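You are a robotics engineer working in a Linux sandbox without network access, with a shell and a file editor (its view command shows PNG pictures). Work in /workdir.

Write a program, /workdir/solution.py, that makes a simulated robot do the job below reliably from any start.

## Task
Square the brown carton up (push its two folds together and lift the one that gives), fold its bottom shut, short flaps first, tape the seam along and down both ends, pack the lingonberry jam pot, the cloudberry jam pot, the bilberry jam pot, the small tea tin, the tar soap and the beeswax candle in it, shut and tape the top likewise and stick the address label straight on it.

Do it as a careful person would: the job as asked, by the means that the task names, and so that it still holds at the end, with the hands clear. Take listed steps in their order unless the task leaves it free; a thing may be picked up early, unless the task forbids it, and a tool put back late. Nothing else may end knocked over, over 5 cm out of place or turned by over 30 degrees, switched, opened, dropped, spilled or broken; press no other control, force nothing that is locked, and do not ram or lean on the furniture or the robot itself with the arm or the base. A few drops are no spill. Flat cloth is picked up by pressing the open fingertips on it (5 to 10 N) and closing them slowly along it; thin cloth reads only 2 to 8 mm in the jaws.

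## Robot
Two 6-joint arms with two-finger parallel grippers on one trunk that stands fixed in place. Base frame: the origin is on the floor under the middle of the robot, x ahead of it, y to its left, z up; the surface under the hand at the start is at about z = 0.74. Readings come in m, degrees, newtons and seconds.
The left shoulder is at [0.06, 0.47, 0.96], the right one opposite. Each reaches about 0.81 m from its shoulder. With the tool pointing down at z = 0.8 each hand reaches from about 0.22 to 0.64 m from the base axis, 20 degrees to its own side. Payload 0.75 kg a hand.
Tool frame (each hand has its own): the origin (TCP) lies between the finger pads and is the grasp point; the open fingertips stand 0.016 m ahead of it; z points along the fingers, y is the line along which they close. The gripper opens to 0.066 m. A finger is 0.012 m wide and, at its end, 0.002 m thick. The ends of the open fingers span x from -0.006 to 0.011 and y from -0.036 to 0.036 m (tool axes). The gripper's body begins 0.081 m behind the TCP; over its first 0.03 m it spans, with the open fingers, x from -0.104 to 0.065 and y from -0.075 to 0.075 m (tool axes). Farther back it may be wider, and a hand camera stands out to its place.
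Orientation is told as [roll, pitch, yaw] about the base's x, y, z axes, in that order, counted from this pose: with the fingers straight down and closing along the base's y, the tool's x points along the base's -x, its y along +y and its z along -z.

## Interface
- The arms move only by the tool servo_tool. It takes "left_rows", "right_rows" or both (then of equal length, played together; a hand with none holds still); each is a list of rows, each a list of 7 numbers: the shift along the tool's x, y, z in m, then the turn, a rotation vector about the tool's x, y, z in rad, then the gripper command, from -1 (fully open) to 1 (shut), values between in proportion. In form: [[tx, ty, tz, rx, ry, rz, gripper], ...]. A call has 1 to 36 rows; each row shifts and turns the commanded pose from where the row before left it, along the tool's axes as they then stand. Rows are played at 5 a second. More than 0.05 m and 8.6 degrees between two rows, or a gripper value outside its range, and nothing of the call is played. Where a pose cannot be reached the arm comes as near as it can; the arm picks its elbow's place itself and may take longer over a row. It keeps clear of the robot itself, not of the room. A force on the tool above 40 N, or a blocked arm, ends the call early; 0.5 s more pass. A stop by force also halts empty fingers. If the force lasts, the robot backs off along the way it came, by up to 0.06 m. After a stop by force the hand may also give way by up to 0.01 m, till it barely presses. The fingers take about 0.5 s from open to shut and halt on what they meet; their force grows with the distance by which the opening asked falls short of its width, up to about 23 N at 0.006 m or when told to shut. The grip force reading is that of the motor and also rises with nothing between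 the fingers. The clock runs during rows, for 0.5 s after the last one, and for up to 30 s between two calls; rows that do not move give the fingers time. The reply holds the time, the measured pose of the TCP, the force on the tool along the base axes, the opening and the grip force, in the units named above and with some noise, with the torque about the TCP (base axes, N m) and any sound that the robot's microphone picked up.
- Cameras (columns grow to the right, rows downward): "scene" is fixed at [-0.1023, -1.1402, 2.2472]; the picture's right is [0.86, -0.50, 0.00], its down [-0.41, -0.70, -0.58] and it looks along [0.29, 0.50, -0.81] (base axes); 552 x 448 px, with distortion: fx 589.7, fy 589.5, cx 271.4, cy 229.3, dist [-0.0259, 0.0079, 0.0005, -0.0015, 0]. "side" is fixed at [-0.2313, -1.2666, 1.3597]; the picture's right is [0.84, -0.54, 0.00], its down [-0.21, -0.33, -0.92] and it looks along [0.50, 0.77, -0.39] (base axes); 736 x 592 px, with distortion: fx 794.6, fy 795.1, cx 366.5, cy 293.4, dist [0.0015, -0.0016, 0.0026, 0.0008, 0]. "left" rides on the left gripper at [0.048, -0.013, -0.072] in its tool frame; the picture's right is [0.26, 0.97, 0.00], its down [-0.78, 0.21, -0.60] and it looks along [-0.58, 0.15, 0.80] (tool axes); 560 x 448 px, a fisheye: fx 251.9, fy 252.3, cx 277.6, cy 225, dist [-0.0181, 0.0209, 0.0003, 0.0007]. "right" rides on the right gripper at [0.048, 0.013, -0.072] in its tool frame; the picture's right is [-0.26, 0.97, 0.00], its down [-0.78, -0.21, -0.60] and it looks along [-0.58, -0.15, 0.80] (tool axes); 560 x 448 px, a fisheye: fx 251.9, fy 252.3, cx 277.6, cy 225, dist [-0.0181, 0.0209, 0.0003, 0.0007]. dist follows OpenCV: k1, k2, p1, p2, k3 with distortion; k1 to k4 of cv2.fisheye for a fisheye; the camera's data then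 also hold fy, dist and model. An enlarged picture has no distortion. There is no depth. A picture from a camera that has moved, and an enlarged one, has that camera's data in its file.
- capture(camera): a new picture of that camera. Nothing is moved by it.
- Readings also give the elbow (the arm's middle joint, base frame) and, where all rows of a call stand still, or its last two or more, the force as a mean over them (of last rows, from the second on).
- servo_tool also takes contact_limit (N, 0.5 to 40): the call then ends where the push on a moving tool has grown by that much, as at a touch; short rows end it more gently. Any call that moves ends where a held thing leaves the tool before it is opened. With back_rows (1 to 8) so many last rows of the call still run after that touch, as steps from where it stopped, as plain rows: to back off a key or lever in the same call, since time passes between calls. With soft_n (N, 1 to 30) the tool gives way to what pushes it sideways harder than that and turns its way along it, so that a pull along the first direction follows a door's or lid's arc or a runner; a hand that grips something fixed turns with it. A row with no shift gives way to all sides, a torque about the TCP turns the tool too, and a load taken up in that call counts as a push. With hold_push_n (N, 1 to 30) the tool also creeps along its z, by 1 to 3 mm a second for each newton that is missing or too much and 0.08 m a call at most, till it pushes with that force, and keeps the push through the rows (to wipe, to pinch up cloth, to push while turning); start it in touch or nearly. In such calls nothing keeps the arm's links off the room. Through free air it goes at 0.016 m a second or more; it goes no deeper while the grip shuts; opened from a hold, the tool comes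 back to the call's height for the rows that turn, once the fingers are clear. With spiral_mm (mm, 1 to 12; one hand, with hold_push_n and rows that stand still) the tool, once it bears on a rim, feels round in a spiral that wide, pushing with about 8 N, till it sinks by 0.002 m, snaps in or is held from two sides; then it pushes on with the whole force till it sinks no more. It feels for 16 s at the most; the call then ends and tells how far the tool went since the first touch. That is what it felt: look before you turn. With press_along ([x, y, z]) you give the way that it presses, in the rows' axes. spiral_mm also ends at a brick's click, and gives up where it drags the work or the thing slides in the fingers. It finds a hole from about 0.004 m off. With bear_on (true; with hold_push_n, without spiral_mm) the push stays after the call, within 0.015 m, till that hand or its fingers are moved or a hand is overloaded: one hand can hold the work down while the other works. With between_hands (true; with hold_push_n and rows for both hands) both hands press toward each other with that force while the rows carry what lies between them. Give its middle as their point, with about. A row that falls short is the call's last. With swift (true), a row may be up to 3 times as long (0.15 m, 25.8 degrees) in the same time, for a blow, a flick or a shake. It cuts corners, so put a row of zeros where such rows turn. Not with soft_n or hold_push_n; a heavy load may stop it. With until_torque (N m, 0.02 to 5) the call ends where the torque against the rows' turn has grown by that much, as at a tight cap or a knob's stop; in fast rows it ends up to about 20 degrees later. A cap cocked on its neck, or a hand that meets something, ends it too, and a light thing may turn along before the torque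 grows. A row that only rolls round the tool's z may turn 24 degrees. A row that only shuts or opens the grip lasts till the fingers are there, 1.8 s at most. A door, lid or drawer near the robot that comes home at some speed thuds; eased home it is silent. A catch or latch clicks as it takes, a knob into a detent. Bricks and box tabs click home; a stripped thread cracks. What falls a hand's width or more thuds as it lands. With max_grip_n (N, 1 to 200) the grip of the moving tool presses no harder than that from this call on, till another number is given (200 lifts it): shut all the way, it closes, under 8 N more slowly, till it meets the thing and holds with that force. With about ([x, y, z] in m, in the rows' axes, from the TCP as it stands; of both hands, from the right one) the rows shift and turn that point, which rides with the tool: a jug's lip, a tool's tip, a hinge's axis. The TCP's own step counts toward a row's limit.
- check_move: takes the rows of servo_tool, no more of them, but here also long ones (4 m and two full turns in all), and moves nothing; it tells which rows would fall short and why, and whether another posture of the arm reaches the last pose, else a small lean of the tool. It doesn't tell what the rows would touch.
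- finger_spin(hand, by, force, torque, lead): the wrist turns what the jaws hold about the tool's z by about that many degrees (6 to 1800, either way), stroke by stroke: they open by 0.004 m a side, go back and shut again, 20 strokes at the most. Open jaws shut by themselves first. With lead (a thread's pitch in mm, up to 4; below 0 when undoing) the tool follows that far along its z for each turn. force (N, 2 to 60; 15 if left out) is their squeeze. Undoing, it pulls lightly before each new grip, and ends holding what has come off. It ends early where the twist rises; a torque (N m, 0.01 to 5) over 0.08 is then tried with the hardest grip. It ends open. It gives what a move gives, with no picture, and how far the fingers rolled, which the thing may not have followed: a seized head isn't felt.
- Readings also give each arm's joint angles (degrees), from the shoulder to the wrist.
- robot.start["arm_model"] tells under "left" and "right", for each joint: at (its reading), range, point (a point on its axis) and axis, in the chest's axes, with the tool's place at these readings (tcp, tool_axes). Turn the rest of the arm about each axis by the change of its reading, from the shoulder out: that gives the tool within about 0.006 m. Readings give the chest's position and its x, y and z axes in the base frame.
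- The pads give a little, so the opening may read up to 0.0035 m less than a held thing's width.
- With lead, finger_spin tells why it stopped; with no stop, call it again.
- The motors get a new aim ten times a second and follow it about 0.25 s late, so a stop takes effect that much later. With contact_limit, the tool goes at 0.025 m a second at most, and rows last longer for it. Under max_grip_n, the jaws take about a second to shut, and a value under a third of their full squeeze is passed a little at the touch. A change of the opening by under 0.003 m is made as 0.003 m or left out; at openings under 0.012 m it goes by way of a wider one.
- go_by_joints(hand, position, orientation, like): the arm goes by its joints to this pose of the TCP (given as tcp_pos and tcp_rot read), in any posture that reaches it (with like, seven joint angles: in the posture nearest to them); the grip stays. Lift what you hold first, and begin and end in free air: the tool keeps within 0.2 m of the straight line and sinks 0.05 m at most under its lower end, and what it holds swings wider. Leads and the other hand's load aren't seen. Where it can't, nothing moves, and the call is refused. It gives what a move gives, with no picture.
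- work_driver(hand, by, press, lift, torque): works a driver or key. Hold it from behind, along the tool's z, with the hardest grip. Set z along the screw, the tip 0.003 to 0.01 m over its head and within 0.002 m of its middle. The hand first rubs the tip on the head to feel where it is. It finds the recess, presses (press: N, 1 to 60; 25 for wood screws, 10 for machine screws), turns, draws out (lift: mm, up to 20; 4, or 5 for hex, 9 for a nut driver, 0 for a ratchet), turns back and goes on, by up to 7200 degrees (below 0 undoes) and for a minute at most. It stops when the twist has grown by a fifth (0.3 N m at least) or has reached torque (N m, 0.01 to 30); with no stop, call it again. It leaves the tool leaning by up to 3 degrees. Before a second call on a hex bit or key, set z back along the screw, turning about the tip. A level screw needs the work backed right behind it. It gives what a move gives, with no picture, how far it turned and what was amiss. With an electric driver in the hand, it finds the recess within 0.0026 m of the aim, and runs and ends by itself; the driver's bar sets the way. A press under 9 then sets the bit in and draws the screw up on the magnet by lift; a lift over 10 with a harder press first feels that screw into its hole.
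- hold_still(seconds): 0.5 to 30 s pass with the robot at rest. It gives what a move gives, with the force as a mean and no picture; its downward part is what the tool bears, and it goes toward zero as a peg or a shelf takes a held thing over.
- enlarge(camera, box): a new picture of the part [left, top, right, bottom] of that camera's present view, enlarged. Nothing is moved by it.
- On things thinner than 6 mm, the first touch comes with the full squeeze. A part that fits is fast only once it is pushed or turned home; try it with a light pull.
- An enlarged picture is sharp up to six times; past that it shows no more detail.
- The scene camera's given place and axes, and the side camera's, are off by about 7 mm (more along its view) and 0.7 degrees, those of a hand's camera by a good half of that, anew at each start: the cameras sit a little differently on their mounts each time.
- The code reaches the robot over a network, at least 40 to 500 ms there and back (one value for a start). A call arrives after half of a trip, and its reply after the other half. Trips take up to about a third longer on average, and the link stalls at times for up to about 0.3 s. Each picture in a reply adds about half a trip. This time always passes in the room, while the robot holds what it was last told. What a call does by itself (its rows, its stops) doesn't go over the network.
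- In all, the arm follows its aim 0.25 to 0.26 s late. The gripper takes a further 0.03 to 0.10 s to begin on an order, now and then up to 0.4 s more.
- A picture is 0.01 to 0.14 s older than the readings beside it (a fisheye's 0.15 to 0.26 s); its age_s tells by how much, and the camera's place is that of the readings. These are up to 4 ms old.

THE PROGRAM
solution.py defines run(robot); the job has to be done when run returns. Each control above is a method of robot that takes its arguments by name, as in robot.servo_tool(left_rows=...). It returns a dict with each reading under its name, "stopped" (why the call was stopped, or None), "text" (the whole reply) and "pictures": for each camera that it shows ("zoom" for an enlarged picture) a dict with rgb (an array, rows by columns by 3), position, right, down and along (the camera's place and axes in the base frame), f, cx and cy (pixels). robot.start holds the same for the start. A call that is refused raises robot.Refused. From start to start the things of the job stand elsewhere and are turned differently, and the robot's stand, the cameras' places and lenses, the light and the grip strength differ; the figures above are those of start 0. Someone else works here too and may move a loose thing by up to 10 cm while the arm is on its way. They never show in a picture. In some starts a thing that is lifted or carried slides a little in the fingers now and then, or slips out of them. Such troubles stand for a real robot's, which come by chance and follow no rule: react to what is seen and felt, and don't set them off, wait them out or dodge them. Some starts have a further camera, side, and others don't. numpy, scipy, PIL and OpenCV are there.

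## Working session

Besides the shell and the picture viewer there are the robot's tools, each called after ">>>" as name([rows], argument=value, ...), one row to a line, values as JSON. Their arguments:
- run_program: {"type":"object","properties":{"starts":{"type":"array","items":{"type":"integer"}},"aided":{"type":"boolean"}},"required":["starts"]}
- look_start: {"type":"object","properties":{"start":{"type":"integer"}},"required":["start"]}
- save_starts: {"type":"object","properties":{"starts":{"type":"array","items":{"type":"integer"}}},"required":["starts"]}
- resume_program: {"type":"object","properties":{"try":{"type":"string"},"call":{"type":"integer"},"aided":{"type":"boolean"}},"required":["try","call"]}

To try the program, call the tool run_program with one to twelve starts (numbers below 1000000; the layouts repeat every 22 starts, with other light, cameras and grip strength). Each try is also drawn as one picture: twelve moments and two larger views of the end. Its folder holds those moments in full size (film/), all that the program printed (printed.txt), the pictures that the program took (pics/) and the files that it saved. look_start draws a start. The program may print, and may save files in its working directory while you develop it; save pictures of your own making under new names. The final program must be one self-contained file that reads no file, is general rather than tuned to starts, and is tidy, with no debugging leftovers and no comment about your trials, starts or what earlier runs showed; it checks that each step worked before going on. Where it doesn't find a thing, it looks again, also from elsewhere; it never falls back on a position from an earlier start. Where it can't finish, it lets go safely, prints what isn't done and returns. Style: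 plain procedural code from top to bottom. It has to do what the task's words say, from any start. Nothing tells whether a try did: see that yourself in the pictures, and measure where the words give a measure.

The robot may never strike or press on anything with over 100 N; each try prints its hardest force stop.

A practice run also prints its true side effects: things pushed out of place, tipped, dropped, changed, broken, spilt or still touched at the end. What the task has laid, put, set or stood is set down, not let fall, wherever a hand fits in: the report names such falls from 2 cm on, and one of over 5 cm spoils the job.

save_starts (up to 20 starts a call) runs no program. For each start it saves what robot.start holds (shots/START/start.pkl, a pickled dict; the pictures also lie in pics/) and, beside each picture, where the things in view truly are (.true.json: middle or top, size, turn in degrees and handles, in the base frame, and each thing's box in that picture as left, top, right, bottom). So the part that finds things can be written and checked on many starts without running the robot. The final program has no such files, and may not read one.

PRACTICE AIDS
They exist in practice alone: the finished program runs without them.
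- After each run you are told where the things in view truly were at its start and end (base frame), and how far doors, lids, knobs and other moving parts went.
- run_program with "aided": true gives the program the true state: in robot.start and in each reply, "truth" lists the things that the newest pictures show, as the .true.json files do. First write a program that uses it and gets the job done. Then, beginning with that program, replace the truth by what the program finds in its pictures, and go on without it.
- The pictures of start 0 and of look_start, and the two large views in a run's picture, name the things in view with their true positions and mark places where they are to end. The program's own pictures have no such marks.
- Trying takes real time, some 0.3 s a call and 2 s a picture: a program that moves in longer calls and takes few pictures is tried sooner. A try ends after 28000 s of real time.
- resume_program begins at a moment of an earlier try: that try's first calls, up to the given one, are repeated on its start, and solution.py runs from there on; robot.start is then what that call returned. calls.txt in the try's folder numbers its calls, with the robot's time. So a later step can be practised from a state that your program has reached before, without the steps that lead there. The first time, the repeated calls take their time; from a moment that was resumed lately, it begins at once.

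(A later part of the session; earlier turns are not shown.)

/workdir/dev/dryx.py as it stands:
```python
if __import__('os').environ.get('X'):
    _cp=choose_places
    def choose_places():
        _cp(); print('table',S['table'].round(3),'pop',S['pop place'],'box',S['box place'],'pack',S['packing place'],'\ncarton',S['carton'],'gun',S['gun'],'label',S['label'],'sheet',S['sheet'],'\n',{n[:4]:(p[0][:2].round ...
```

```bash
cd /workdir && cat src/c_goods.py src/f_flip.py src/z_run.py
```

```text
# ---------------------------------------------------------------- handling the goods

GOODS = {  # height, width in the fingers and colour
    'lingonberry jam pot': (0.063, 0.048, 'red'), 'cloudberry jam pot': (0.063, 0.048, 'orange'),
    'bilberry jam pot': (0.063, 0.048, 'purple'), 'small tea tin': (0.068, 0.05, 'green'),
    'tar soap': (0.026, 0.044, 'card'), 'beeswax candle': (0.058, 0.042, 'yellow')}
SOAP = 'tar soap'
CANS = [name for name in GOODS if name != SOAP]


def hand_outline(opening):
    """Points on the hand, in the tool's axes."""
    points = []
    for z, x0, x1, y in ((0.016, -0.005, 0.009, 0.003), (-0.005, -0.011, 0.015, 0.012), (-0.026, -0.018, 0.022, 0.021),
                         (-0.047, -0.025, 0.028, 0.029)):
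        points += [(x, s * (y + opening / 2), z) for x in (x0, x1) for s in (-1, 1)]
    points += [(x, y, z) for x in (-0.035, 0.027) for y in np.linspace(-0.075, 0.075, 5) for z in (-0.068, -0.1)]
    for x, z in ((0.065, -0.066), (0.065, -0.088), (-0.064, -0.113), (-0.102, -0.096), (-0.112, -0.13)):
        points += [(x, y, z) for y in (-0.023, 0.023)]
    points += [(x, y, z) for x, y in ((0.032, 0), (-0.032, 0), (0, 0.032), (0, -0.032)) for z in (-0.13, -0.17, -0.21)]
    return np.array(points)


HAND_OUTLINE = {OPEN: hand_outline(0.066), SHUT: hand_outline(0)}


def block(centre, az, length, width, rounding, height):
    """An upright block: half its length and width, grown by rounding."""
    return vec(centre[0], centre[1], az, length, width, rounding, TABLE + height)


def lies(name):
    return name == SOAP or name in S['toppled']


def good_block(name):
    centre, az = S['goods'][name]
    height, width, _ = GOODS[name]
    if lies(name):
        return block(centre, az, 0.033, width / 2, 0, min(height, width))
    return block(centre, 0, 0, 0, width / 2, height)


def fixtures():
    """The gun, the label on its feeder, the robot's stand and the leaning sheet."""
    (gun, gun_az), (label, label_az), (sheet, sheet_az) = S['gun'], S['label'], S['sheet']
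    blocks = [block(gun + 0.033 * heading(gun_az), 0, 0, 0, 0.056, 0.058), block(gun, gun_az, 0.155, 0.04, 0, 0.05),
              block(label + 0.026 * heading(label_az), label_az, 0.06, 0.06, 0, 0.076),
              block(label, label_az, 0.057, 0.038, 0, 0.076), block(vec(-0.13, 0), 0, 0.3, 0.7, 0, 0.093)]
    return blocks + [block(sheet + (0.2 + 0.5 * h) * heading(sheet_az), sheet_az, 0.2, 0.22, 0, h + 0.04)
                     for h in np.arange(0, 0.3, 0.04)]


def obstacles(but=None):
    """All that stands on the table; the carton comes last."""
    blocks = fixtures() + [good_block(name) for name in S['goods'] if name != but]
    if 'box' in S:
        return blocks + [block(*S['box'], LONG + 0.005, SHORT + 0.005, 0, S['crease'] + FLAP)]
    (O, az), angle = S['carton'], math.radians(S['wall angle'])
    return blocks + [block(O + 0.075 * math.cos(angle) * heading(az), az, 0.107 + 0.075 * abs(math.cos(angle)), 0.123, 0, 0.009 + 0.15 * math.sin(angle))]


def clearance(points, blocks):
    """How far each point is from the nearest block."""
    B = np.array(blocks)
    d = points[:, None, :2] - B[:, :2]
    cos, sin = np.cos(np.radians(B[:, 2])), np.sin(np.radians(B[:, 2]))
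    u, v = np.abs(d[..., 0] * cos + d[..., 1] * sin) - B[:, 3], np.abs(d[..., 1] * cos - d[..., 0] * sin) - B[:, 4]
    flat = np.hypot(np.maximum(u, 0), np.maximum(v, 0)) + np.minimum(np.maximum(u, v), 0) - B[:, 5]
    return np.maximum(flat, points[:, None, 2] - B[:, 6]).min(axis=1)


def room_for(pose, blocks):
    return clearance(HAND_OUTLINE[SHUT if SHUT in pose[2:] else OPEN] @ pose[1].T + pose[0], blocks).min()


def grasps(hand, name, centre, az, tilt, hold, slack=0):
    """The ways to grip a good at a place and at the height hold, best first.

    On one that lies, the jaws may be askew by slack, and then lean sideways a little."""
    blocks, found = obstacles(but=name), []
    turns = [(a, 0, 0) for a in range(-180, 180, 15)]
    if lies(name) and az is not None:
        turns = [(az + half + askew, askew, lean) for half in (0, 180) for askew in range(-slack, slack + 1, 8)
                 for lean in ((0, -11, 11) if slack else (0,))]
    for a, askew, lean in turns:
        pose = (centre + (hold + 0.0003 * abs(lean)) * Z, pointing(a, 90 - tilt) @ turn(X, lean))
        easy = min(max(ease(reach, q) for q in qs) for reach, qs in (postures(hand, *raised(pose, h)) for h in (0, 0.07)))
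        room = room_for(pose, blocks) if easy > 2 else 0
        if room > 0.007:
            found.append((min(room, 0.035) + 0.0005 * (min(easy, 25) - abs(askew) - 3 * abs(lean)), pose))
    return sorted(found, key=lambda g: -g[0])


def carry_path(name, first, last):
    """The lowest clear way from one grasp to another."""
    blocks = obstacles(but=name)
    for height in (0.04, 0.07, 0.095, 0.125, 0.23):
        path = [raised(first, height), *between(raised(first, height), raised(last, height), 24)]
        feet = np.array([p * vec(1, 1, 0) + (TABLE + height - 0.005) * Z for p, R in path[1:-1]])
        if clearance(feet, blocks).min() > 0.045 and min(room_for(pose, blocks) for pose in path[3:-3]) > 0.02:
            break
    return [first, path[0], path[12], path[-1], last]


def plan_shift(name, spots, usable=lambda centre, az: True):
    """A hand and a path that take a good to the first of the spots that will do."""
    centre, az = S['goods'][name]
    hold = 0.023 if name == SOAP else 0.031 if lies(name) else GOODS[name][0] - 0.012
    holds = {tilt: hold - tilt / 9000 for tilt in (0, 15, 30, 45, 60)}
    picks = {(h, t): grasps(h, name, centre, az, t, holds[t], 24 if name == SOAP else 8)[:4] for t in holds for h in HANDS}
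    for spot in spots:
        plans = []
        for (hand, tilt), options in picks.items():
            puts = grasps(hand, name, spot, None, tilt, holds[tilt]) if options else []
            plans += [(min(a[0], b[0]) + 0.2 * max(a[0], b[0]) - 0.0003 * tilt - 0.001 * steps_for(a[1], b[1], 1, 20), hand, a[1], b[1])
                      for a in options for b in puts]
        for _, hand, first, last in sorted(plans, key=lambda plan: -plan[0])[:25]:
            if usable(spot, azimuth(last[1][:, 1]) - 90):
                path = carry_path(name, first, last)
                if best_posture(hand, [hover(first), *path, hover(last)])[0] > 1:
                    return hand, path
    return None


def hover(grasp, distance=0.17):
    """The pose from which the hand comes down to a grasp."""
    p, R = grasp[:2]
    return p + distance * unit(Z - R[:, 2]), R, OPEN


def park(hand):
    """Take a hand out of the other one's way."""
    pose = (SHOULDER[hand] + vec(0.3, -0.15 if hand == 'left' else 0.0, 0.1), STRAIGHT_DOWN, OPEN)
    if np.linalg.norm(tool(hand)[0] - pose[0]) > 0.03:
        travel(hand, pose)


def holding(hand, name):
    return 0.02 < gap(hand) < GOODS[name][1] + 0.007


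def back_off(hand, name, pose):
    """Open the hand, draw it back from a grasp and see where the good stands."""
    set_grip(hand, OPEN, rest=4)
    go(hand, hover(pose, 0.09))
    seen = find_good(hand, name)
    go(hand, hover(pose))
    if not seen:
        find_goods()


def pick_up(hand, name, path):
    """Look at a good from close by and grip it. Gives the pose in which it is held, if it is."""
    park('left' if hand == 'right' else 'right')
    (before, before_az), (p, R) = S['goods'][name], path[0]
    travel(hand, hover(path[0]), *path)
    go(hand, hover(path[0], 0.09))
    if not find_good(hand, name):
        go(hand, hover(path[0]))
        find_goods()
        return None
    centre, az = S['goods'][name]
    pose = (p + centre - before, turn(Z, wrap(az - before_az, 180) * lies(name)) @ R)
    go(hand, hover(pose, 0.04))
    trim(hand)
    if go(hand, pose, speed=0.08) and tool(hand)[0][2] < pose[0][2] + 0.009:
        set_grip(hand, SHUT, rest=5)
        if holding(hand, name):
            return pose
    back_off(hand, name, pose)
    return None


def carry(hand, name, grasp, path):
    """Carry a gripped good along a path. Tells whether it got there; if not, it is on the table again."""
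    S['bias'][hand][2] += 0.012  # a rising hand falls well short
    if go(hand, path[0], speed=0.1) and holding(hand, name):
        trim(hand, gain=0.4)
        if go(hand, *path[1:], speed=0.14) and holding(hand, name):
            return True
    if holding(hand, name):
        shift(hand, 0.03 * Z)
        go(hand, raised(grasp, tool(hand)[0][2] - grasp[0][2]), raised(grasp, 0.02), speed=0.1)
        trim(hand)
        go(hand, grasp, speed=0.05)
    else:
        set_grip(hand, OPEN, rest=8)
        go(hand, raised(S['aim'][hand], 0.04), raised(hover(grasp, 0.09), max(0, tool(hand)[0][2] - grasp[0][2] - 0.04)))
    back_off(hand, name, grasp)
    return False


def shift_good(name, plan):
    """Try to set a good down at another spot on the table."""
    hand, path = plan
    grasp, put = pick_up(hand, name, path), path[-1]
    if grasp and carry(hand, name, grasp, [*path[1:-1], raised(put, 0.02)]):
        trim(hand)
        go(hand, put, speed=0.05)
        S['goods'][name] = (put[0] * vec(1, 1, 0) + TABLE * Z, azimuth(put[1][:, 1]) - 90)
        back_off(hand, name, put)


def free_spots(name, keep_out=()):
    """The places on the table where a good could stand with room for the fingers."""
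    spots = table_spots(0.04)
    spots = spots[clearance(spots, obstacles(but=name)) > 0.052]
    return spots[clearance(spots, keep_out) > 0.028] if len(keep_out) else spots


def work_area():
    """What the hands and the carton sweep over till the box is packed."""
    (O, az), (P, pop_az), (W, box_az) = S['carton'], S['pop place'], S['box place']
    start, goal, askew = O + 0.075 * heading(az), P + 0.075 * heading(pop_az), wrap(az - pop_az)
    margin = np.interp(abs(askew), [7, 30], [0.01, 0.04])
    zones = [block(start + s * (goal - start), az, 0.19, 0.13, 0, 1) for s in np.linspace(0.2, 1, 5)]
    zones += [block(goal, pop_az + s * askew, 0.18, 0.123, margin, 1) for s in np.linspace(0, 1, 6)]
    zones += [block(start, 0, 0, 0, 0.24, 1)] * (abs(askew) > 40)
    return zones + [block(P + 0.055 * heading(pop_az), pop_az, 0.325, 0.1, 0, 1),
                    block(P - 0.2 * heading(pop_az + 90), pop_az, 0.1, 0.2, 0, 1),
                    block(W - 0.035 * heading(box_az + 90), box_az, 0.105, 0.355, 0, 1),
                    block(W - 0.07 * heading(box_az + 90), box_az, LONG + 0.05, SHORT + 0.12, 0, 1)]


def clear_work_area():
    for _ in range(14):
        zones = work_area()
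        blocking = [name for name, (centre, _) in S['goods'].items() if clearance(centre[None], zones)[0] < 0.018]
        if not blocking:
            return
        for name in sorted(blocking, key=lambda n: -S['goods'][n][0][1]):
            spots = free_spots(name, zones + [block(*obstacles()[-1][:2][None], S['carton'][1], 0.182, 0.123, 0.07, 1)])
            room = np.minimum(clearance(spots, obstacles(but=name)), 0.08)
            left, right = (np.linalg.norm((spots - SHOULDER[hand])[:, :2], axis=1) for hand in HANDS)
            far = 0.3 * (right > 0.58) + 2 * np.maximum(np.minimum(left, right) - 0.58, 0)
            inside = np.minimum(spots[:, :2] - S['table'], S['table'] + TABLE_SIZE - spots[:, :2]).min(axis=1)
            order = np.argsort(0.4 * np.linalg.norm(spots - S['goods'][name][0], axis=1) - 4 * room - 3 * np.minimum(inside, 0.09) + far)
            plan = plan_shift(name, spots[np.r_[order[:9:3], order[20::70]]])
            if plan:
                shift_good(name, plan)
                break
        else:
            break
    raise GiveUp('the goods could not be moved out of the way')


# ---------------------------------------------------------------- packing

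SLOTS = dict(zip(GOODS, ((1, -1), (-1, -1), (1, 1), (-1, 1), (0, 1), (0, -1))))  # along and across the box


def plan_packing(name, centre, az, least_ease):
    """The right hand's path that takes a good into its slot. The hand rolls to reach into the corners."""
    c, box_az = S['box']
    e, f = axes_of(box_az)
    along, across = SLOTS[name]
    tilt, hold = (28, 0.03) if lies(name) else (12, GOODS[name][0] - 0.003)  # the lean lifts the hand's camera over the flaps
    level = pointing(box_az + 90 * across, 90 - tilt)
    R = turn(f, -20 * along) @ level
    slot = c + 0.048 * along * e + 0.034 * across * f + (0.022 + 0.94 * hold if along else 0.013 + hold) * Z
    entry = slot * vec(1, 1, 0) - 0.008 * across * f - 0.008 * along * e + (TABLE + LOW + FLAP + 0.025 + hold) * Z
    for _, first in grasps('right', name, centre, az, tilt, hold)[:8]:
        top = hover(first, (entry[2] - first[0][2]) * 0.98)[:2]
        a0 = azimuth(first[1][:, 1]) - 90
        for swing in sorted(wrap(box_az + 90 * across - a0) + vec(0, -360, 360), key=abs)[:2]:
            way = [(top[0] + s * (entry - top[0]), pointing(a0 + s * swing, 90 - tilt)) for s in (0.25, 0.5, 0.75, 1)]
            path = [first, raised(first, 0.03), top, *way, (entry, R), (entry * vec(1, 1, 0) + (slot[2] + 0.03) * Z, R), (slot, R)]
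            if best_posture('right', [first, *(raised(pose, 0.02) for pose in path[1:-2]), *path[-2:]])[0] > least_ease:
                return path
    return None


def pack_good(name, path):
    grasp = pick_up('right', name, path)
    if grasp and carry('right', name, grasp, [raised(grasp, 0.03), *path[2:-2]]):
        trim('right', free=Z)
        go('right', path[-2], speed=0.1)
        trim('right')
        go('right', path[-1], speed=0.05)
        set_grip('right', grip_for(GOODS[name][1] + 0.01), rest=3)
        peek(LOW)
        go('right', path[-2], raised(path[-3], 0.02), speed=0.1)
        del S['goods'][name]
        find_box(['right'])


def pack():
    bring_box(*S['packing place'])
    for name in GOODS:
        for least_ease in (7, 7, 4, 4, 1, 1, 1, -3, -3):
            if name not in S['goods']:
                break
            path = plan_packing(name, *S['goods'][name], least_ease)
            if path:
                pack_good(name, path)
                continue
            spots = free_spots(name, [block(*S['box'], LONG + 0.05, SHORT + 0.08, 0, 1)])
            x = max(0.36, S['table'][0] + 0.09)
            handy = sorted((vec(x, -0.01), vec(x, -0.75)), key=lambda place: abs(place[1] - S['goods'][name][0][1]))
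            spots = spots[np.concatenate([np.argsort(np.linalg.norm(spots[:, :2] - place, axis=1))[:360:15] for place in handy])]
            plan = plan_shift(name, spots, lambda centre, az: plan_packing(name, centre, az, least_ease + 1) is not None)
            if plan:
                shift_good(name, plan)
        if name in S['goods']:
            raise GiveUp(f'the {name} is not packed')


def choose_places():
    """Where the carton is popped open and where the box stands: in both arms' reach and clear of what must stay."""
    edge, gun_y = S['table'][0], S['gun'][0][1]
    fixed, y = fixtures(), max(-0.18, gun_y + 0.38)
    far_edge = np.array([(0.123, s, TABLE) for s in np.arange(-0.27, 0.23, 0.02)])
    for x in np.arange(np.clip(S['carton'][0][0], edge + 0.12, max(0.4, edge + 0.12)), 0.305, -0.005):
        if clearance(far_edge + vec(x, y, 0), fixed).min() > 0.025:
            break
    S['pop place'] = (vec(x, y, TABLE), -87.0)
    for x in np.arange(max(0.37, edge + 0.112), edge + 0.11, -0.01):
        if clearance(vec(x + 0.14, -0.125, TABLE)[None], fixed)[0] > 0.05:
            break
    S['box place'] = (vec(x, -0.115 + 0.5 * max(0, x - 0.38), TABLE), -5.0)
    S['packing place'] = (vec(max(0.37, x), -0.25, TABLE), -2.0)
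    x = min(x, max(0.362, edge + 0.075))  # the left arm must reach lower for the top; the full box may overhang a little
    S['top place'] = (vec(x, -0.115 + 0.5 * max(0, x - 0.34), TABLE), -5.0)
# ---------------------------------------------------------------- turning the box over

def turn_over():
    """Squeeze the long walls between the fingertips of both hands and roll them by half a turn."""
    c, az = S['box']
    az, aside = np.clip(az, -8, 6), np.clip(c[1] - S['gun'][0][1] - 0.42, -0.03, 0.08)
    f = heading(az + 90)

    def pose(hand, out, shifted, angle):
        side = 1 if hand == 'left' else -1
        R = turn(f, angle) @ pointing(az - 90 * side, 6 * np.cos(np.radians(angle)), 180)
        point = c + 0.117 * Z + shifted + side * (SHORT + 0.002 + out) * f
        return point - R @ vec(0.002, 0, 0.016), R, SHUT if hand == 'left' else OPEN

    def both(steps, trimmed=True, **options):
        done = move(*[[pose(h, outs[i], *rest) for outs, *rest in steps] for i, h in enumerate(HANDS)], **options)
        for hand in HANDS if done and trimmed else ():
            trim(hand, free=f if min(steps[-1][0]) < 0 else None, gain=0.8)
        return done

    squeeze, level, up = (-0.002, -0.022), 0 * Z, 0.1 * Z - aside * f
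    down = up - 0.147 * Z
    for hand in HANDS:
        travel(hand, pose(hand, 0.05, 0.1 * Z, 0), pose(hand, 0, level, 0), *[pose(hand, 0, up, a) for a in (0, 90, 180, 205)])
    both([((0.02, 0.03), 0.03 * Z, 0), ((0.015, 0.02), level, 0)])
    both([((0.015, -0.008), level, 0)], trimmed=False, speed=0.03)
    both([(squeeze, level, 0)], speed=0.03)
    done = both([(squeeze, 0.1 * Z, 0)], speed=0.06) and both([(squeeze, up, 0)], speed=0.06)
    for angles in ((15, 30, 45), (60, 75, 90), (105, 120, 135), (150, 165, 180), (195, 205, 190, 180)):
        done = done and both([(squeeze, up, a) for a in angles], rate=30)
        peek(0.15)
    done = done and both([(squeeze, down + 0.03 * Z, 180)], speed=0.06)
    done = done and both([(squeeze, down, 180)], trimmed=False, speed=0.04)
    for hand in HANDS:
        S['bias'][hand] = S['bias'][hand] * 0.5
    for out in (0.025 * f, 0.035 * f + 0.03 * Z, 0.02 * f + 0.14 * Z):
        move(*[[(S['aim'][h][0] + side * (out @ f) * f + out[2] * Z, S['aim'][h][1])] for h, side in zip(HANDS, (1, -1))],
             speed=0.08, rest=0)
    S['box'], S['crease'] = (c - aside * f, az), LOW
    find_box(**ALL_OPEN)


def slide_box(c, az):
    """Pinch the open box's right wall from above and slide the box to a place."""
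    def pinch(centre, box_az):
        return centre - SHORT * heading(box_az + 90) + (S['crease'] + 0.003) * Z, pointing(box_az), OPEN

    first, last = pinch(*S['box']), pinch(c, az)
    travel('right', raised(first, 0.13), first, last)
    go('right', raised(first, 0.1))
    trim('right')
    go('right', first, speed=0.08)
    set_grip('right', SHUT)
    go('right', last[:2], speed=0.06, rate=20)
    trim('right', free=Z, gain=0.6)
    go('right', last[:2])
    set_grip('right', -0.2)
    lift_off('right', 0.13)
    S['box'] = (c, az)


def bring_box(c, az):
    """Slide the open box till it is seen at a place."""
    for slack in (1, 1.4, 1.8, 2.5):
        if np.linalg.norm(S['box'][0] - c) < 0.015 * slack and abs(S['box'][1] - az) < 4 * slack:
            return
        park('left')
        slide_box(c, az)
        find_box()
    raise GiveUp('the box could not be slid into place')
# ---------------------------------------------------------------- the job

def let_go():
    """Take the hands off the work, put the gun back and park them."""
    for hand in HANDS:
        if tool(hand)[0][2] < 1:
            if not (hand == 'right' and S.get('gun in hand')):
                set_grip(hand, OPEN)
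            lift_off(hand, 0.12)
    if S.get('gun in hand') and holding_gun():
        go('right', roller_pose(-0.05, -0.2, 0.07, 10))
        put_gun_back()
    for hand in HANDS:
        park(hand)


def shut_top():
    S['box place'] = S['top place']
    park('left')
    splay_long_flaps(LOW)
    find_box()
    shut_flaps()


def run(robot):
    begin(robot)
    steps = [('finding the things', survey), ('making room', clear_work_area), ('squaring the carton up', square_up),
             ('standing it up', stand_up), ('folding its bottom shut', shut_flaps), ('taping its bottom', tape_seam),
             ('turning it over', turn_over), ('packing it', pack), ('folding its top shut', shut_top),
             ('taping its top', tape_seam), ('labelling it', stick_label)]
    try:
        while steps:
            steps[0][1]()
            del steps[0]
        print('The box is packed, taped and labelled.')
    except (GiveUp, robot.Refused) as trouble:
        print(f'Stopped: {trouble}. Not done: ' + ', '.join(name for name, _ in steps) + '.')
    try:
        let_go()
    except (GiveUp, robot.Refused) as trouble:
        print(f'The hands could not be parked: {trouble}.')
```

```bash
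cd /workdir && cat src/b_zfind.py
```

```text
# ---------------------------------------------------------------- finding things

SURVEY = {  # x, y, azimuth and pitch of the hands for a first look round
    'left': ((0.34, 0.28, 0, 90), (0.42, 0.18, 0, 72), (0.3, 0.04, 0, 90), (0.44, 0.2, -90, 55), (0.4, 0.0, -70, 60)),
    'right': ((0.34, -0.8, 0, 90), (0.42, -0.62, 0, 72), (0.34, -0.5, 0, 90), (0.42, -0.45, -90, 65), (0.45, -0.38, 0, 55),
              (0.42, -0.27, 0, 72), (0.3, -0.17, 0, 90), (0.42, -0.25, 80, 55))}
LANDMARKS = {  # a height on the thing, its colour there and the azimuths to try
    'flat': (0.005, 'card', range(-150, 30, 5)), 'gun': (0.05, 'orange', range(-180, 180, 6)),
    'label': (0.075, 'white', range(-90, 90, 6)), 'sheet': (0.005, 'white', range(-20, 21, 4)),
    'tar soap': (0.026, 'card', range(-90, 90, 12)), 'beeswax candle': (0.05, 'yellow', [0])}
TABLE_SIZE = vec(0.7, 1.3)
FLAPS = ('right', 'far', 'left', 'near')
ALL_OPEN, ALL_SHUT = dict.fromkeys(FLAPS, 0), dict.fromkeys(FLAPS, 90)


def grid(*axes):
    return np.stack(np.meshgrid(*axes, indexing='ij'), axis=-1).reshape(-1, len(axes)).astype(float)


def around(centre, radius, step):
    return vec(centre[0], centre[1], TABLE) + grid(*2 * [np.arange(-radius, radius + 1e-6, step)], [0])


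def place_of(state):
    return vec(state[0], state[1], TABLE), float(state[2])


def spot(views, name, spots):
    """The best rating for a landmark among spots on the table, and its state."""
    height, colour, azimuths = LANDMARKS[name]
    near = sum(pixels(cv2.dilate(in_sight(view, colour), np.ones((13, 13))), project(view, spots + height * Z)) for view in views)
    if near.max() < 0.8:
        return 0, None
    return best_state(views, name, spots[near >= 0.8], azimuths)


def take_bearings(views):
    """Find the landmarks picture by picture, then let those seen more than once tell the arms' offsets."""
    spots, guesses, paired = grid(np.arange(0.22, 0.86, 0.008), np.arange(-1, 0.5, 0.008), [TABLE]), {}, []
    for name in ('flat', 'gun', 'label', 'beeswax candle'):
        sightings = []
        for view in views:
            rating, state = spot([view], name, spots)
            if rating > 0.45:
                state, support = fit([view], {name: state})[name]
                sightings += [(rating * support, state, match(view, name, state, 1.5))] if support > 0.6 else []
        if sightings:
            guesses[name] = best = max(sightings, key=lambda s: s[0])[1]
            paired += [m for _, state, m in sightings if np.linalg.norm(state[:2] - best[:2]) < 0.07 and abs(state[2] - best[2]) < 20]
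    found = fit(views, guesses, paired=paired, learn=True) if guesses else {}
    return {name: state for name, (state, support) in found.items() if support > 0.5}


def find_table(views):
    """The table's near right corner: where a top of its size covers the most of its colour."""
    xs, ys = np.arange(0.1, 1.1, 0.005), np.arange(-1.25, 0.65, 0.005)
    spots = grid(xs, ys, [TABLE])
    seen = sum(pixels(view['free'], project(view, spots)) for view in views)
    red = sum(pixels(in_sight(view, 'table'), project(view, spots)) for view in views)
    sums = cv2.integral((np.minimum(red / (seen + 0.2), 0.6) - 0.3 * np.minimum(seen, 1)).reshape(len(xs), -1))
    i, j = np.round(TABLE_SIZE / 0.005).astype(int)
    covered = sums[i:, j:] - sums[:-i, j:] - sums[i:, :-j] + sums[:-i, :-j]
    if covered.max() < 0.03 * i * j:
        raise GiveUp('the table is not to be seen')
    return vec(xs[0], ys[0]) + 0.005 * (np.array(np.unravel_index(covered.argmax(), covered.shape)) - 0.5)


def table_spots(margin):
    return grid(*[np.arange(low + margin, low + size - margin, 0.005) for low, size in zip(S['table'], TABLE_SIZE)], [TABLE])


def side_colours(views, place):
    """How much of a can's side is seen in each good's colour."""
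    shares, seen = np.zeros(len(GOODS)), 1
    for view in views:
        way = view['eye'] - vec(place[0], place[1], TABLE)
        heights = [h for h in np.arange(0.006, 0.05, 0.004) if (0.065 - h) * np.linalg.norm(way[:2]) > 0.006 * way[2]]
        if heights:
            side = np.concatenate([arc(vec(place[0], place[1], TABLE + h), 0.021, azimuth(way) - 60, azimuth(way) + 60, 7) for h in heights])
            uv = project(view, side)
            shares += [pixels(view[colour], uv) @ pixels(view['free'], uv) for _, _, colour in GOODS.values()]
            seen += (pixels(view['free'], uv) * (1 - pixels(view['white'], uv))).sum()
    return dict(zip(GOODS, shares / seen))


def spot_cans(views, names, spots):
    """Where the round goods of these names stand among spots, as far as they are seen."""
    places, peaks = spots * (1, 1, 0), []
    rating = search(views, 'cloudberry jam pot', np.median(places, axis=0), places)
    while rating.max() > 0.2 and len(peaks) < 10:
        peaks.append((places[rating.argmax()], rating.max()))
        rating[np.linalg.norm(places - peaks[-1][0], axis=1) < 0.045] = 0
    scores = np.array([[good * (0.25 + side_colours(views, place)[name]) for place, good in peaks] for name in names]).reshape(len(names), -1)
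    return {names[i]: peaks[j][0] for i, j in zip(*linear_sum_assignment(-scores)) if scores[i, j] > 0.11}


def right_way_round(views, state):
    """The flat carton's state, or its half turn: the slits between the flaps lie 0.15 m from the first fold."""
    def brightness(s):
        (c, az), lows = place_of(s), []
        points = c + 0.009 * Z + grid(np.arange(0.037, 0.056, 0.002), [-0.1, -0.085, -0.07, 0.07, 0.085, 0.1]) @ axes_of(az)
        for view in views:
            uv = project(view, points).reshape(-1, 6, 2)
            lows += list(pixels(view['tint'], uv)[..., 2].min(axis=0)[pixels(view['free'], uv).min(axis=0) > 0.9])
        return np.mean(lows) if lows else 4.4

    return min(state, state + vec(*0.15 * heading(state[2])[:2], 180), key=brightness)


def shading(view, name, state):
    """How well the carton's faces cover the picture's card: their outsides are lit, the walls' insides dark."""
    faces, painted = [face for _, face in shape(name, state, view['eye'])], np.zeros(view['free'].shape, np.uint8)
    for k in np.argsort([-np.linalg.norm(face.mean(axis=0) - view['eye']) for face in faces]):
        corners, share = faces[k], np.linspace(0, 0.8, 5)[:, None, None]
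        outline = project(view, corners + share * (np.roll(corners, -1, axis=0) - corners)).transpose(1, 0, 2).reshape(-1, 2)
        outside = np.cross(corners[1] - corners[0], corners[3] - corners[0]) @ (view['eye'] - corners[0]) > 0
        cv2.fillPoly(painted, [outline.round().astype(np.int32)], 1 if outside else 2 if k % 3 == 1 else 3)
    card, dark = view['carton'] / 255, view['dark'] / 255
    likes = (2 * card - 1, 2 * np.maximum(card, dark) - 1, dark)
    return sum((like * view['free'])[painted == k + 1].sum() for k, like in enumerate(likes))


def evidence(views, name, state):
    """How much the pictures speak for a state. Creases and faces that are seen edge on tell nothing."""
    total = 0
    for view in views:
        m = match(view, name, state, 2)
        total += (m['weight'] - 0.42) @ (np.clip(m['breadth'] / 10 - 0.4, 0, 1) * (m['rim'] | m['loose']))
        total += shading(view, name, state) / 150 if name in ('carton', 'box') else 0
    return total


def locate(views, name, place, radius, swing, rest=()):
    """Search for a thing round a place and fit it from several starts. Gives its state and how well the pictures bear that out."""
    step = min(0.01, radius / 6)
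    rating, state = best_state(views, name, around(place[0], radius, step), place[1] + np.arange(-swing, swing + 1, 5), rest)
    starts = [best_state(views, name, around(state, 3 * step, step), [state[2] + turned], rest)[1] for turned in (-12, -6, 6, 12) if swing]
    fits = [(*found, evidence(views, name, found[0])) for found in (fit(views, {name: start})[name] for start in [state, *starts])]
    state, support, _ = max(fits, key=lambda f: f[2])
    return fit(views, {name: state}, (2, 1.5))[name][0], min(support, 2 * rating)


def spot_lying(views, name, centre, upright):
    """Look for a can on its side, in ever wider circles. Gives its state if that suits the pictures better than upright."""
    spots = table_spots(0.01)
    spots = spots[clearance(spots, obstacles(but=name)) > 0.012]
    for radius, every in ((0.05, 1), (0.13, 3), (0.3, 7)):
        near = spots[np.linalg.norm(spots - centre, axis=1) < radius][::every]
        rating, state = best_state(views, 'lying ' + name, near, range(0, 180, 12)) if len(near) else (0, None)
        if rating > 0.35:
            state, support = fit(views, {'lying ' + name: state})['lying ' + name]
            log('   toppled?', name, radius, rating, state, support)
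            if support > max(upright, 0.6):
                return state
    return None


def read_goods(views, names, before=None):
    """Note where these goods are. Those that stood somewhere before may have fallen over. Tells which are not seen."""
    S['goods'], S['toppled'], states, spots = {}, set(), {}, table_spots(0.005)
    spots = spots[clearance(spots, obstacles()) > 0.012]
    rating, state = spot(views, SOAP, spots) if SOAP in names else (0, None)
    if rating > 0.3:
        states[SOAP], spots = state, spots[np.linalg.norm(spots[:, :2] - state[:2], axis=1) > 0.04]
    states.update(spot_cans(views, [name for name in names if name != SOAP], spots))
    found = fit(views, states) if states else {}
    log('   supports', {name[:6]: round(float(v[1]), 2) for name, v in found.items()})
    S['goods'] = {name: place_of(state) for name, (state, support) in found.items() if support > 0.5}
    for name in names if before else ():
        upright = found[name][1] if name in found else 0
        state = spot_lying(views, name, S['goods'].get(name, before[name])[0], upright) if name in CANS and upright < 0.75 else None
        if state is not None:
            S['goods'][name] = place_of(state)
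            S['toppled'].add(name)
    return [name for name in names if name not in S['goods']]


def read_survey(views):
    """Note what the pictures show of all things. Tells which are missing."""
    learn_casts(views)
    states = take_bearings(views)
    rating, sheet = spot(views, 'sheet', grid(np.arange(0.5, 0.9, 0.008), np.arange(-0.8, 0.1, 0.008), [TABLE]))
    states.update({'sheet': sheet} if rating > 0.3 else {})
    missing = [name for name in ('flat', 'gun', 'label', 'sheet') if name not in states]
    if missing:
        return missing
    S.update({name: place_of(states[name]) for name in ('gun', 'label', 'sheet')})
    S['carton'], S['wall angle'], S['table'] = place_of(right_way_round(views, states['flat'])), 2, find_table(views)
    missing = read_goods(views, list(GOODS))
    states.update({name: vec(*centre[:2], az) for name, (centre, az) in S['goods'].items()}, flat=vec(*S['carton'][0][:2], S['carton'][1]))
    found = {name: place_of(state) for name, (state, _) in fit(views, states, learn=True).items()}
    S.update({name: found[name] for name in ('gun', 'label', 'sheet')}, carton=found['flat'], goods={name: found[name] for name in S['goods']})
    return missing


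def look_round(read):
    """Take pictures all over the table, and more from elsewhere as long as read finds something missing in them."""
    views = []
    for aside in (0 * Z, vec(0.03, 0.07, 0), vec(-0.03, -0.07, 0.02)):
        for hand, other in (HANDS, HANDS[::-1]):
            park(other)
            for x, y, az, pitch in SURVEY[hand]:
                travel(hand, (vec(x, y, 1.05) + aside, pointing(az, pitch), OPEN))
                views.append(look(hand))
        park('right')
        missing = read(views)
        if not missing:
            return
    raise GiveUp('not found: ' + ', '.join(missing))


def survey():
    look_round(read_survey)
    choose_places()


def find_goods():
    before = dict(S['goods'])

    def read(views):
        missing = read_goods(views, list(before), before)
        for centre, _ in map(before.get, missing):
            hand = 'left' if centre[1] > 0 else 'right'
            views.append(look_at(hand, centre, azimuth(centre - SHOULDER[hand]), 70, 0.27))
            park(hand)
        return missing and read_goods(views, list(before), before)

    look_round(read)


def find_good(hand, name):
    """Look at a good from where the hand is. Tells whether it is about where it was."""
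    centre, az = S['goods'][name]
    if name in S['toppled']:  # its shiny end mirrors the table, so a search would slip along it
        state, support = fit([look(hand)], {'lying ' + name: vec(*centre[:2], az)}, (5, 3, 2, 1.5))['lying ' + name]
    else:
        state, support = locate([look(hand)], name, (centre, az), 0.02, 15 * (name == SOAP))
    seen = support > 0.5 and np.linalg.norm(state[:2] - centre[:2]) < 0.025
    log('   good', name, state, round(support, 2))
    S['goods'][name] = place_of(state) if seen else S['goods'][name]
    return seen


def look_at(hand, target, az, pitch, distance):
    """A picture from about that way: from the nearest one that the arm takes with ease."""
    turns = [pointing(az + aside, pitch + steeper) for aside in (0, -15, 15, -30, 30) for steeper in (0, 10, -8)]
    turns += [pointing(azimuth(target - SHOULDER[hand]), flatter) for flatter in (70, 60, 50, 40)]
    travel(hand, max(((target - distance * R[:, 2], R, OPEN) for R in turns), key=lambda pose: min(best_posture(hand, [pose])[0], 3)))
    return look(hand)


def find_near(hand, name, place, middle, views):
    """Make a thing out round its last place in these views, else with more of them from above."""
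    for az, pitch in ((0, 90), (60, 65), (-60, 65), (None, None)):
        state, support = locate(views, name, place, 0.13, 35) if views else (None, 0)
        log('  ', name, state, round(support, 2))
        if support > 0.6:
            return place_of(state)
        if az is not None:
            views.append(look_at(hand, middle - 0.02 * X, az, pitch, 0.29))
    raise GiveUp(f'lost sight of the {name}')


def find_carton():
    O, az = S['carton']
    S['carton'] = find_near('right', 'flat', (O, az), O + 0.075 * heading(az), [])


def still_there(hand, name):
    """Look for the gun or the label, first from where the hand is. Tells whether it can go on from there."""
    before, start, views = S[name], S['aim'][hand], [look(hand)]
    state, support = locate(views, name, before, 0.015, 5)
    log('  ', name, state, round(support, 2))
    S[name] = place_of(state) if support > 0.7 else find_near(hand, name, before, before[0] + 0.03 * Z, views)
    return S['aim'][hand] is start and np.linalg.norm(S[name][0] - before[0]) < 0.02 and abs(S[name][1] - before[1]) < 6


def scan_angle(views, name, state, index, angles):
    """The state with that angle at index whose edges the pictures bear out best."""
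    states = (np.r_[state[:index], angle, state[index + 1:]] for angle in angles)
    return max(states, key=lambda s: evidence(views, name, s))


def find_tube():
    """Look into the lying carton's end, for its place and the angle of its side walls."""
    (O, az), views = S['carton'], []
    for aside, ahead, radius in ((125, 0.05, 0.08), (70, 0.05, 0.08), (125, -0.1, 0.25), (90, 0.15, 0.25)):
        views.append(look_at('right', O + ahead * heading(az) + 0.02 * Z, az + aside, 55, 0.35))
        found = [locate(views[-2:], 'carton', (O, az), radius, 15, [angle]) for angle in (4, 13, 30, 50, 70, 90, 110)]
        state = max(found, key=lambda f: f[1])[0]
        state = scan_angle(views, 'carton', state, 3, np.arange(max(3, state[3] - 20), state[3] + 20, 2))
        state, support = fit(views, {'carton': state}, (3, 2, 1.5))['carton']
        log('   tube', state, round(support, 2))
        if support > 0.55:
            S['carton'], S['wall angle'] = place_of(state), state[3]
            return
    raise GiveUp('lost sight of the carton')


def read_box(views, radius):
    shut = min(S['flaps'].values()) >= 90
    state = locate(views, 'box', S['box'], radius, 15, [90, *(S['flaps'][k] for k in FLAPS)])[0]
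    for _ in range(2):
        for k in (0, 2) if shut else (0, 2, 1, 3):
            state = scan_angle(views, 'box', state, 4 + k, [*range(30, 61, 6), 90] if shut else range(-18, 103, 6))
        state, support = fit(views, {'box': state}, (3, 2, 1.5))['box']
    return state, support


def find_box(hands=HANDS, radius=0.12, **flaps):
    """Look at the box and its upper flaps, which should now have these angles. A busy hand looks from where it is."""
    S['flaps'].update(flaps)
    (c, az), views = S['box'], []
    middle = c + (S['crease'] + FLAP * (S['flaps']['right'] < 45)) / 2 * Z
    for aside in (45, 85):
        views += [look_at(hand, middle, az + side * aside, pitch, 0.34) if hand in hands else look(hand)
                  for hand, side, pitch in zip(HANDS, (-1, 1), (52, 60))]
        if 'left' in hands:
            park('left')
        state, support = read_box(views, radius)
        log('   box', state, round(support, 2))
        if support > 0.55:
            S['box'], S['flaps'] = place_of(state), dict(zip(FLAPS, state[4:]))
            return
    raise GiveUp('the box is not seen to stand')
```

```bash
cd /workdir && ls runs | tail -15; cat dev/lg.sh; cat dev/dry.py; cat dev/dryall.sh; cat dev/mk.py; cat dev/ALL
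```

```text
093_start32
093_start34
093_start35
093_start37
093_start40
094_start23
094_start24
094_start27
094_start28
094_start34
094_start35
094_start38
094_start39
094_start41
094_start43
#!/bin/bash
# compact log of a run dir (default newest): lg.sh [dir] [from-pattern]
d=${1:-$(ls -d /workdir/runs/* | tail -1)}; [ -d "$d" ] || d=/workdir/runs/$1
sed -n "/${2:-====}/,\$p" $d/log.txt | sed -E 's/ +/ /g; s/\[ /[/g; s/ \]/]/g; s/([ [-])0\./\1./g; s/ j \[.*//; s/ b \[[^]]*\]//; s/; the commanded pose is now the measured one//' | cut -c1-220
# dry run of solution.py with an ideal robot (no physics): catches code errors and joint limits
import sys,os,numpy as np,tempfile,pickle,time
sys.path.insert(0,'/workdir/dev'); import geo
src=open('/workdir/solution.py').read(); os.chdir(tempfile.mkdtemp())
for start in sys.argv[1:] or ['11']:
    G={}; exec(src,G); S=G['S']; out=[]; near={}
    class Robot:
        class Refused(Exception): pass
        def __init__(s):
            s.start=pickle.load(open(f'/workdir/shots/{start}/start.pkl','rb')); T=geo.truth(start)
            if 'brown carton' not in T:
                t=T['brown carton inside']; T['brown carton']=dict(name='brown carton',yaw=t['yaw'],centre=np.array(t['top'])+0.042*G['heading'](t['yaw']+90))
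            g=__import__('json').load(open('/workdir/dev/guns.json'))[str(int(start)%22)]; T['red tape gun']=dict(name='red tape gun',centre=[*g[:2],0.77],yaw=g[2])
            s.start['truth']=list(T.values()); s.poses=[]
        def reply(s): return dict(S['now'],text='t:',stopped=None,pictures={},truth=None)
        def put(s,r,h,p,R,q):
            r[h+'_tcp_pos']=p; r[h+'_tcp_rot']=G['Rotation'].from_matrix(R@G['STRAIGHT_DOWN']).as_euler('xyz',degrees=True); r[h+'_joint angles']=np.insert(q*G['JOINT_SIGN'][h],2,0)
        def servo_tool(s,left_rows=None,right_rows=None,**k):
            r=s.reply()
            for h,rows in (('left',left_rows),('right',right_rows)):
                if rows:
                    p,R=G['read_tool'](h); q=G['joints'](h)
                    for w in rows:
                        assert np.linalg.norm(w[:3])<=0.0501 and np.degrees(np.linalg.norm(w[3:6]))<=8.61 and abs(w[6])<=1
                        p=p+R@w[:3]; R=R@G['spin'](w[3:6]); q=min((q+G['wrap'](o-q) for o in G['postures'](h,p,R)[1]),key=lambda o:np.abs(o-q).sum())
                        if 'goods' in S and S['goods']:
                            names=[n for n in S['goods'] if n!=G['DEV'].get('good')]
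                            for n,b in [(n,[G['good_block'](n)]) for n in names]+[('fix',G['fixtures']()[2:])]+([] if G['DEV']['stage']=='tape_seam' else [('gun',G['fixtures']()[:2])]):
                                d=G['room_for']((p,R,1.0 if w[6]>0 else -1.0),b)
                                if d<(0.008 if G['DEV'].get('good') else 0.02 if n in('fix','gun') else 0.03):
                                    key=(n[:5],h[0],[f.name for f in __import__('traceback').extract_stack() if f.name not in('go','shift','set_grip','move','call','servo_tool','feel','touch_down','lift_off')][-1]); near[key]=min(near.get(key,1),d)
                    s.put(r,h,p,R,q); r['t']=r['t']+0.2*len(rows)/(2 if left_rows and right_rows else 1); r[h+'_finger_gap']=0.047 if w[6]>0 else 0.066
            r['t']+=0.8
            return r
        def go_by_joints(s,hand,position,orientation,like):
            r=s.reply(); r[hand+'_tcp_pos']=position; r[hand+'_tcp_rot']=orientation; r[hand+'_joint angles']=like; r['t']+=2.5; return r
        def __getattr__(s,n): return lambda **k: s.reply()
    G['START']=int(start)
    exec('''
OFFS={0:(0,-.035),1:(0,0),2:(-.05,.03),3:(0,0),4:(-.02,.08),5:(-.045,-.04),6:(.0,.13),7:(-.045,-.09),8:(0,0),9:(.03,.1),10:(.03,-.07),11:(0,.15),12:(.05,.15),13:(0,-.1),14:(.01,.1),15:(.02,-.1),16:(.04,.04),17:(-.02,.07),18:(.05,.15),19:(-.01,.02),20:(-.02,.02),21:(-.01,-.03)}
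def snap(*a,**k): pass
def look(h): return {}
def read_survey(views):
    T=DEV['T']; S['toppled']=set(); S['wall angle']=2
    S['goods']={n:(flat(T[n]),T[n]['yaw']) for n in GOODS}
    S['gun']=(flat(T['red tape gun']),T['red tape gun']['yaw']); S['label']=(flat(T['address label']),T['address label']['yaw']+90)
    S['carton']=(flat(T['brown carton']),T['brown carton']['yaw']); dx,dy=OFFS[START%22]
    S['sheet']=(vec(0.7+dx,-0.36+dy,TABLE),0.)
    S['table']=vec(0.25+dx,-1.0+dy)
    import os
    if os.path.exists(f'/workdir/dev/scene_{START%22}.pk'): S.update(pickle.load(open(f'/workdir/dev/scene_{START%22}.pk','rb')))
    if os.environ.get('JIT'):
        rng=np.random.default_rng([int(os.environ['JIT']),START]); j=lambda p,s=.004:(p[0]+rng.normal(0,s,3)*(1,1,0),p[1]+rng.normal(0,1))
        S['goods']={n:j(p) for n,p in S['goods'].items()}; S.update({k:j(S[k]) for k in('gun','label','carton','sheet')})
    DEV['T']={}
    return []
def locate(views,name,place,radius,swing,rest=()): return vec(*place[0][:2],place[1],*rest),(0 if name=='label' and radius<.02 else 1)
def find_tube():
    O,az=S['carton']; look_at('right',O+0.05*heading(az)+0.04*Z,az+125,45,0.28)
def read_box(views,radius): return vec(*S['box'][0][:2],S['box'][1],90,*(S['flaps'][k] for k in FLAPS)),1
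_pu=pick_up
def pick_up(h,n,p): DEV['good']=n; return _pu(h,n,p)
_pc=place_carton
def place_carton(): DEV['good']=None; _pc()
_sf=shut_flaps
def shut_flaps(): DEV['good']=None; _sf()
_bp=best_push
def best_push(*a):
    r=_bp(*a); log("PUSH",r and (r[1][:2].round(2),round(r[2]))); return r
def peek_roller(): pass
def peek_label(*a): pass
def holding_gun(): return True
def ripped():
    names=[f.name for f in traceback.extract_stack()]; S['heard']='snap'
    if 'press_on_wall' in names: return abs(roller_place()[0])<LONG+0.004
    return 1
_sg=shift_good
def shift_good(n,*a):
    b=S['goods'][n][0]; _sg(n,*a); log('MOVE',n[:5],b[:2].round(2),S['goods'][n][0][:2].round(2))
''',G)
    if os.path.exists('/workdir/dev/dryx.py'): exec(open('/workdir/dev/dryx.py').read(),G)
    G['log']=lambda *a: out.append(' '.join(map(str,a)))
    t0=time.time(); G['run'](Robot())
    keep=[l.strip() for l in out if os.environ.get('V') or any(w in l for w in('LOW EASE','GAVE','Trace','MOVE','PUSH','==== end','label plan'))]
    keep+=['NEAR %s %s %s %.0f'%(*k,1000*d) for k,d in near.items() if os.environ.get('V') or d<(-0.008 if k[0]=='gun' else 0.003 if k[2] in('pick_up','shift_good','back_off','pack_good','lift_good') else 0.012)]
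    if not os.environ.get('V'):
        low={}
        for l in keep:
            if 'LOW' in l: w=l.replace('(travel)','').split(); k=w[3][0]+' '+w[4].split(':')[0]; low[k]=min(low.get(k,0),int(w[2]))
        keep=['M%d P%d'%(sum('MOVE' in l for l in keep),sum('PUSH' in l for l in keep))]+[l for l in keep if not any(w in l for w in('LOW','MOVE','PUSH'))]+['E %s %d'%kv for kv in low.items() if kv[1]<-1]
    print(start,'cpu %.0f'%(time.time()-t0),('\n' if os.environ.get('V') else ' | ').join(keep))
    if os.environ.get('P'):
        import cv2
        im=np.full((330,640,3),255,np.uint8); px=lambda p:(int(230-p[1]*400),int(330-(p[0]-0.1)*400))
        g=np.array([(x,y,0.75) for x in np.arange(0.1,0.9,0.0025) for y in np.arange(-1.0,0.55,0.0025)])
        for p in G['table_spots'](0): cv2.circle(im,px(p),1,(200,200,200),-1)
        for blocks,col in ((G['work_area']() if 'box' not in S else [],(220,255,220)),(G['fixtures'](),(120,120,120)),(G['obstacles']()[-1:],(60,140,200))):
            if len(blocks):
                for p in g[G['clearance'](g,blocks)<0]: im[px(p)[::-1][0]%330,px(p)[0]%640]=col
        for n,(c,a) in S['goods'].items(): cv2.circle(im,px(c),10,(0,0,255),1); cv2.putText(im,n[:2],(px(c)[0]-8,px(c)[1]+4),0,0.4,(0,0,0))
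        cv2.putText(im,start,(5,15),0,0.5,(0,0,0)); cv2.imwrite(f'/workdir/v/d{start}.png',im)
cd /workdir; python3 dev/mk.py "$(cat dev/ALL)" && (python3 dev/dry.py $(seq 0 10) > /tmp/a.txt 2>&1 & python3 dev/dry.py $(seq 11 21) > /tmp/b.txt 2>&1; wait; cat /tmp/a.txt /tmp/b.txt | grep -v '^GAVE' | sed 's/MOVE //g; s/  */ /g; s/0\././g; s/\[ /[/g; s/LOW EASE/E/g; s/==== end//; s/ [0-9:]*$//'| cut -c1-700)
# mk.py 'stage;stage' [run call] : builds solution.py = src/*.py + dev/aid.py + dev/x.py ; mk.py final : src only, dev calls stripped
import sys,glob,os,re,pickle,json
src='\n\n'.join(open(f).read() for f in sorted(glob.glob('/workdir/src/*.py')))
if sys.argv[1]!='final':
    res=None
    if len(sys.argv)>2:
        d,=glob.glob(f'/workdir/runs/{sys.argv[2] if chr(95) in sys.argv[2] else sys.argv[2]+chr(42)}'); n=int(sys.argv[3])
        k=max(k for k in (int(f.split('_')[-1][:-3]) for f in glob.glob(d+'/state_*.pk')) if k<=n); s,dev=pickle.load(open(f'{d}/state_{k}.pk','rb'))
        if k<n:
            P=[(int(os.path.basename(f).split('_')[0][1:]),f) for f in glob.glob(d+'/p[0-9]*.json')]; P=sorted(p for p in P if k<p[0]<=n+int(os.environ.get('AHEAD',0)))
            if P: s.update({a:pickle.loads(bytes.fromhex(b)) for a,b in json.load(open(P[-1][1]))['S'].items()})
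            dev['n']=n; dev['sync']=True
        res=pickle.dumps((s,dev)); print(d,k,n)
    src+=open('/workdir/dev/aid.py').read()+'\n'+open('/workdir/dev/x.py').read()+open('/workdir/dev/exp.py').read()+f"\nSTAGES={sys.argv[1].split(';')!r}\nRESUME={res!r}\nPEEK={os.environ.get('PEEK','')!r}\n"
else:
    src=re.sub(r'(?m)^ *(log|peek\w*)\(.*\)\n','',src)
open(os.environ.get('OUT','/workdir/solution.py'),'w').write(src)
survey;clear_work_area;square_up;stand_up;shut_flaps;tape_seam;turn_over;pack;shut_top;tape_seam;stick_label
```

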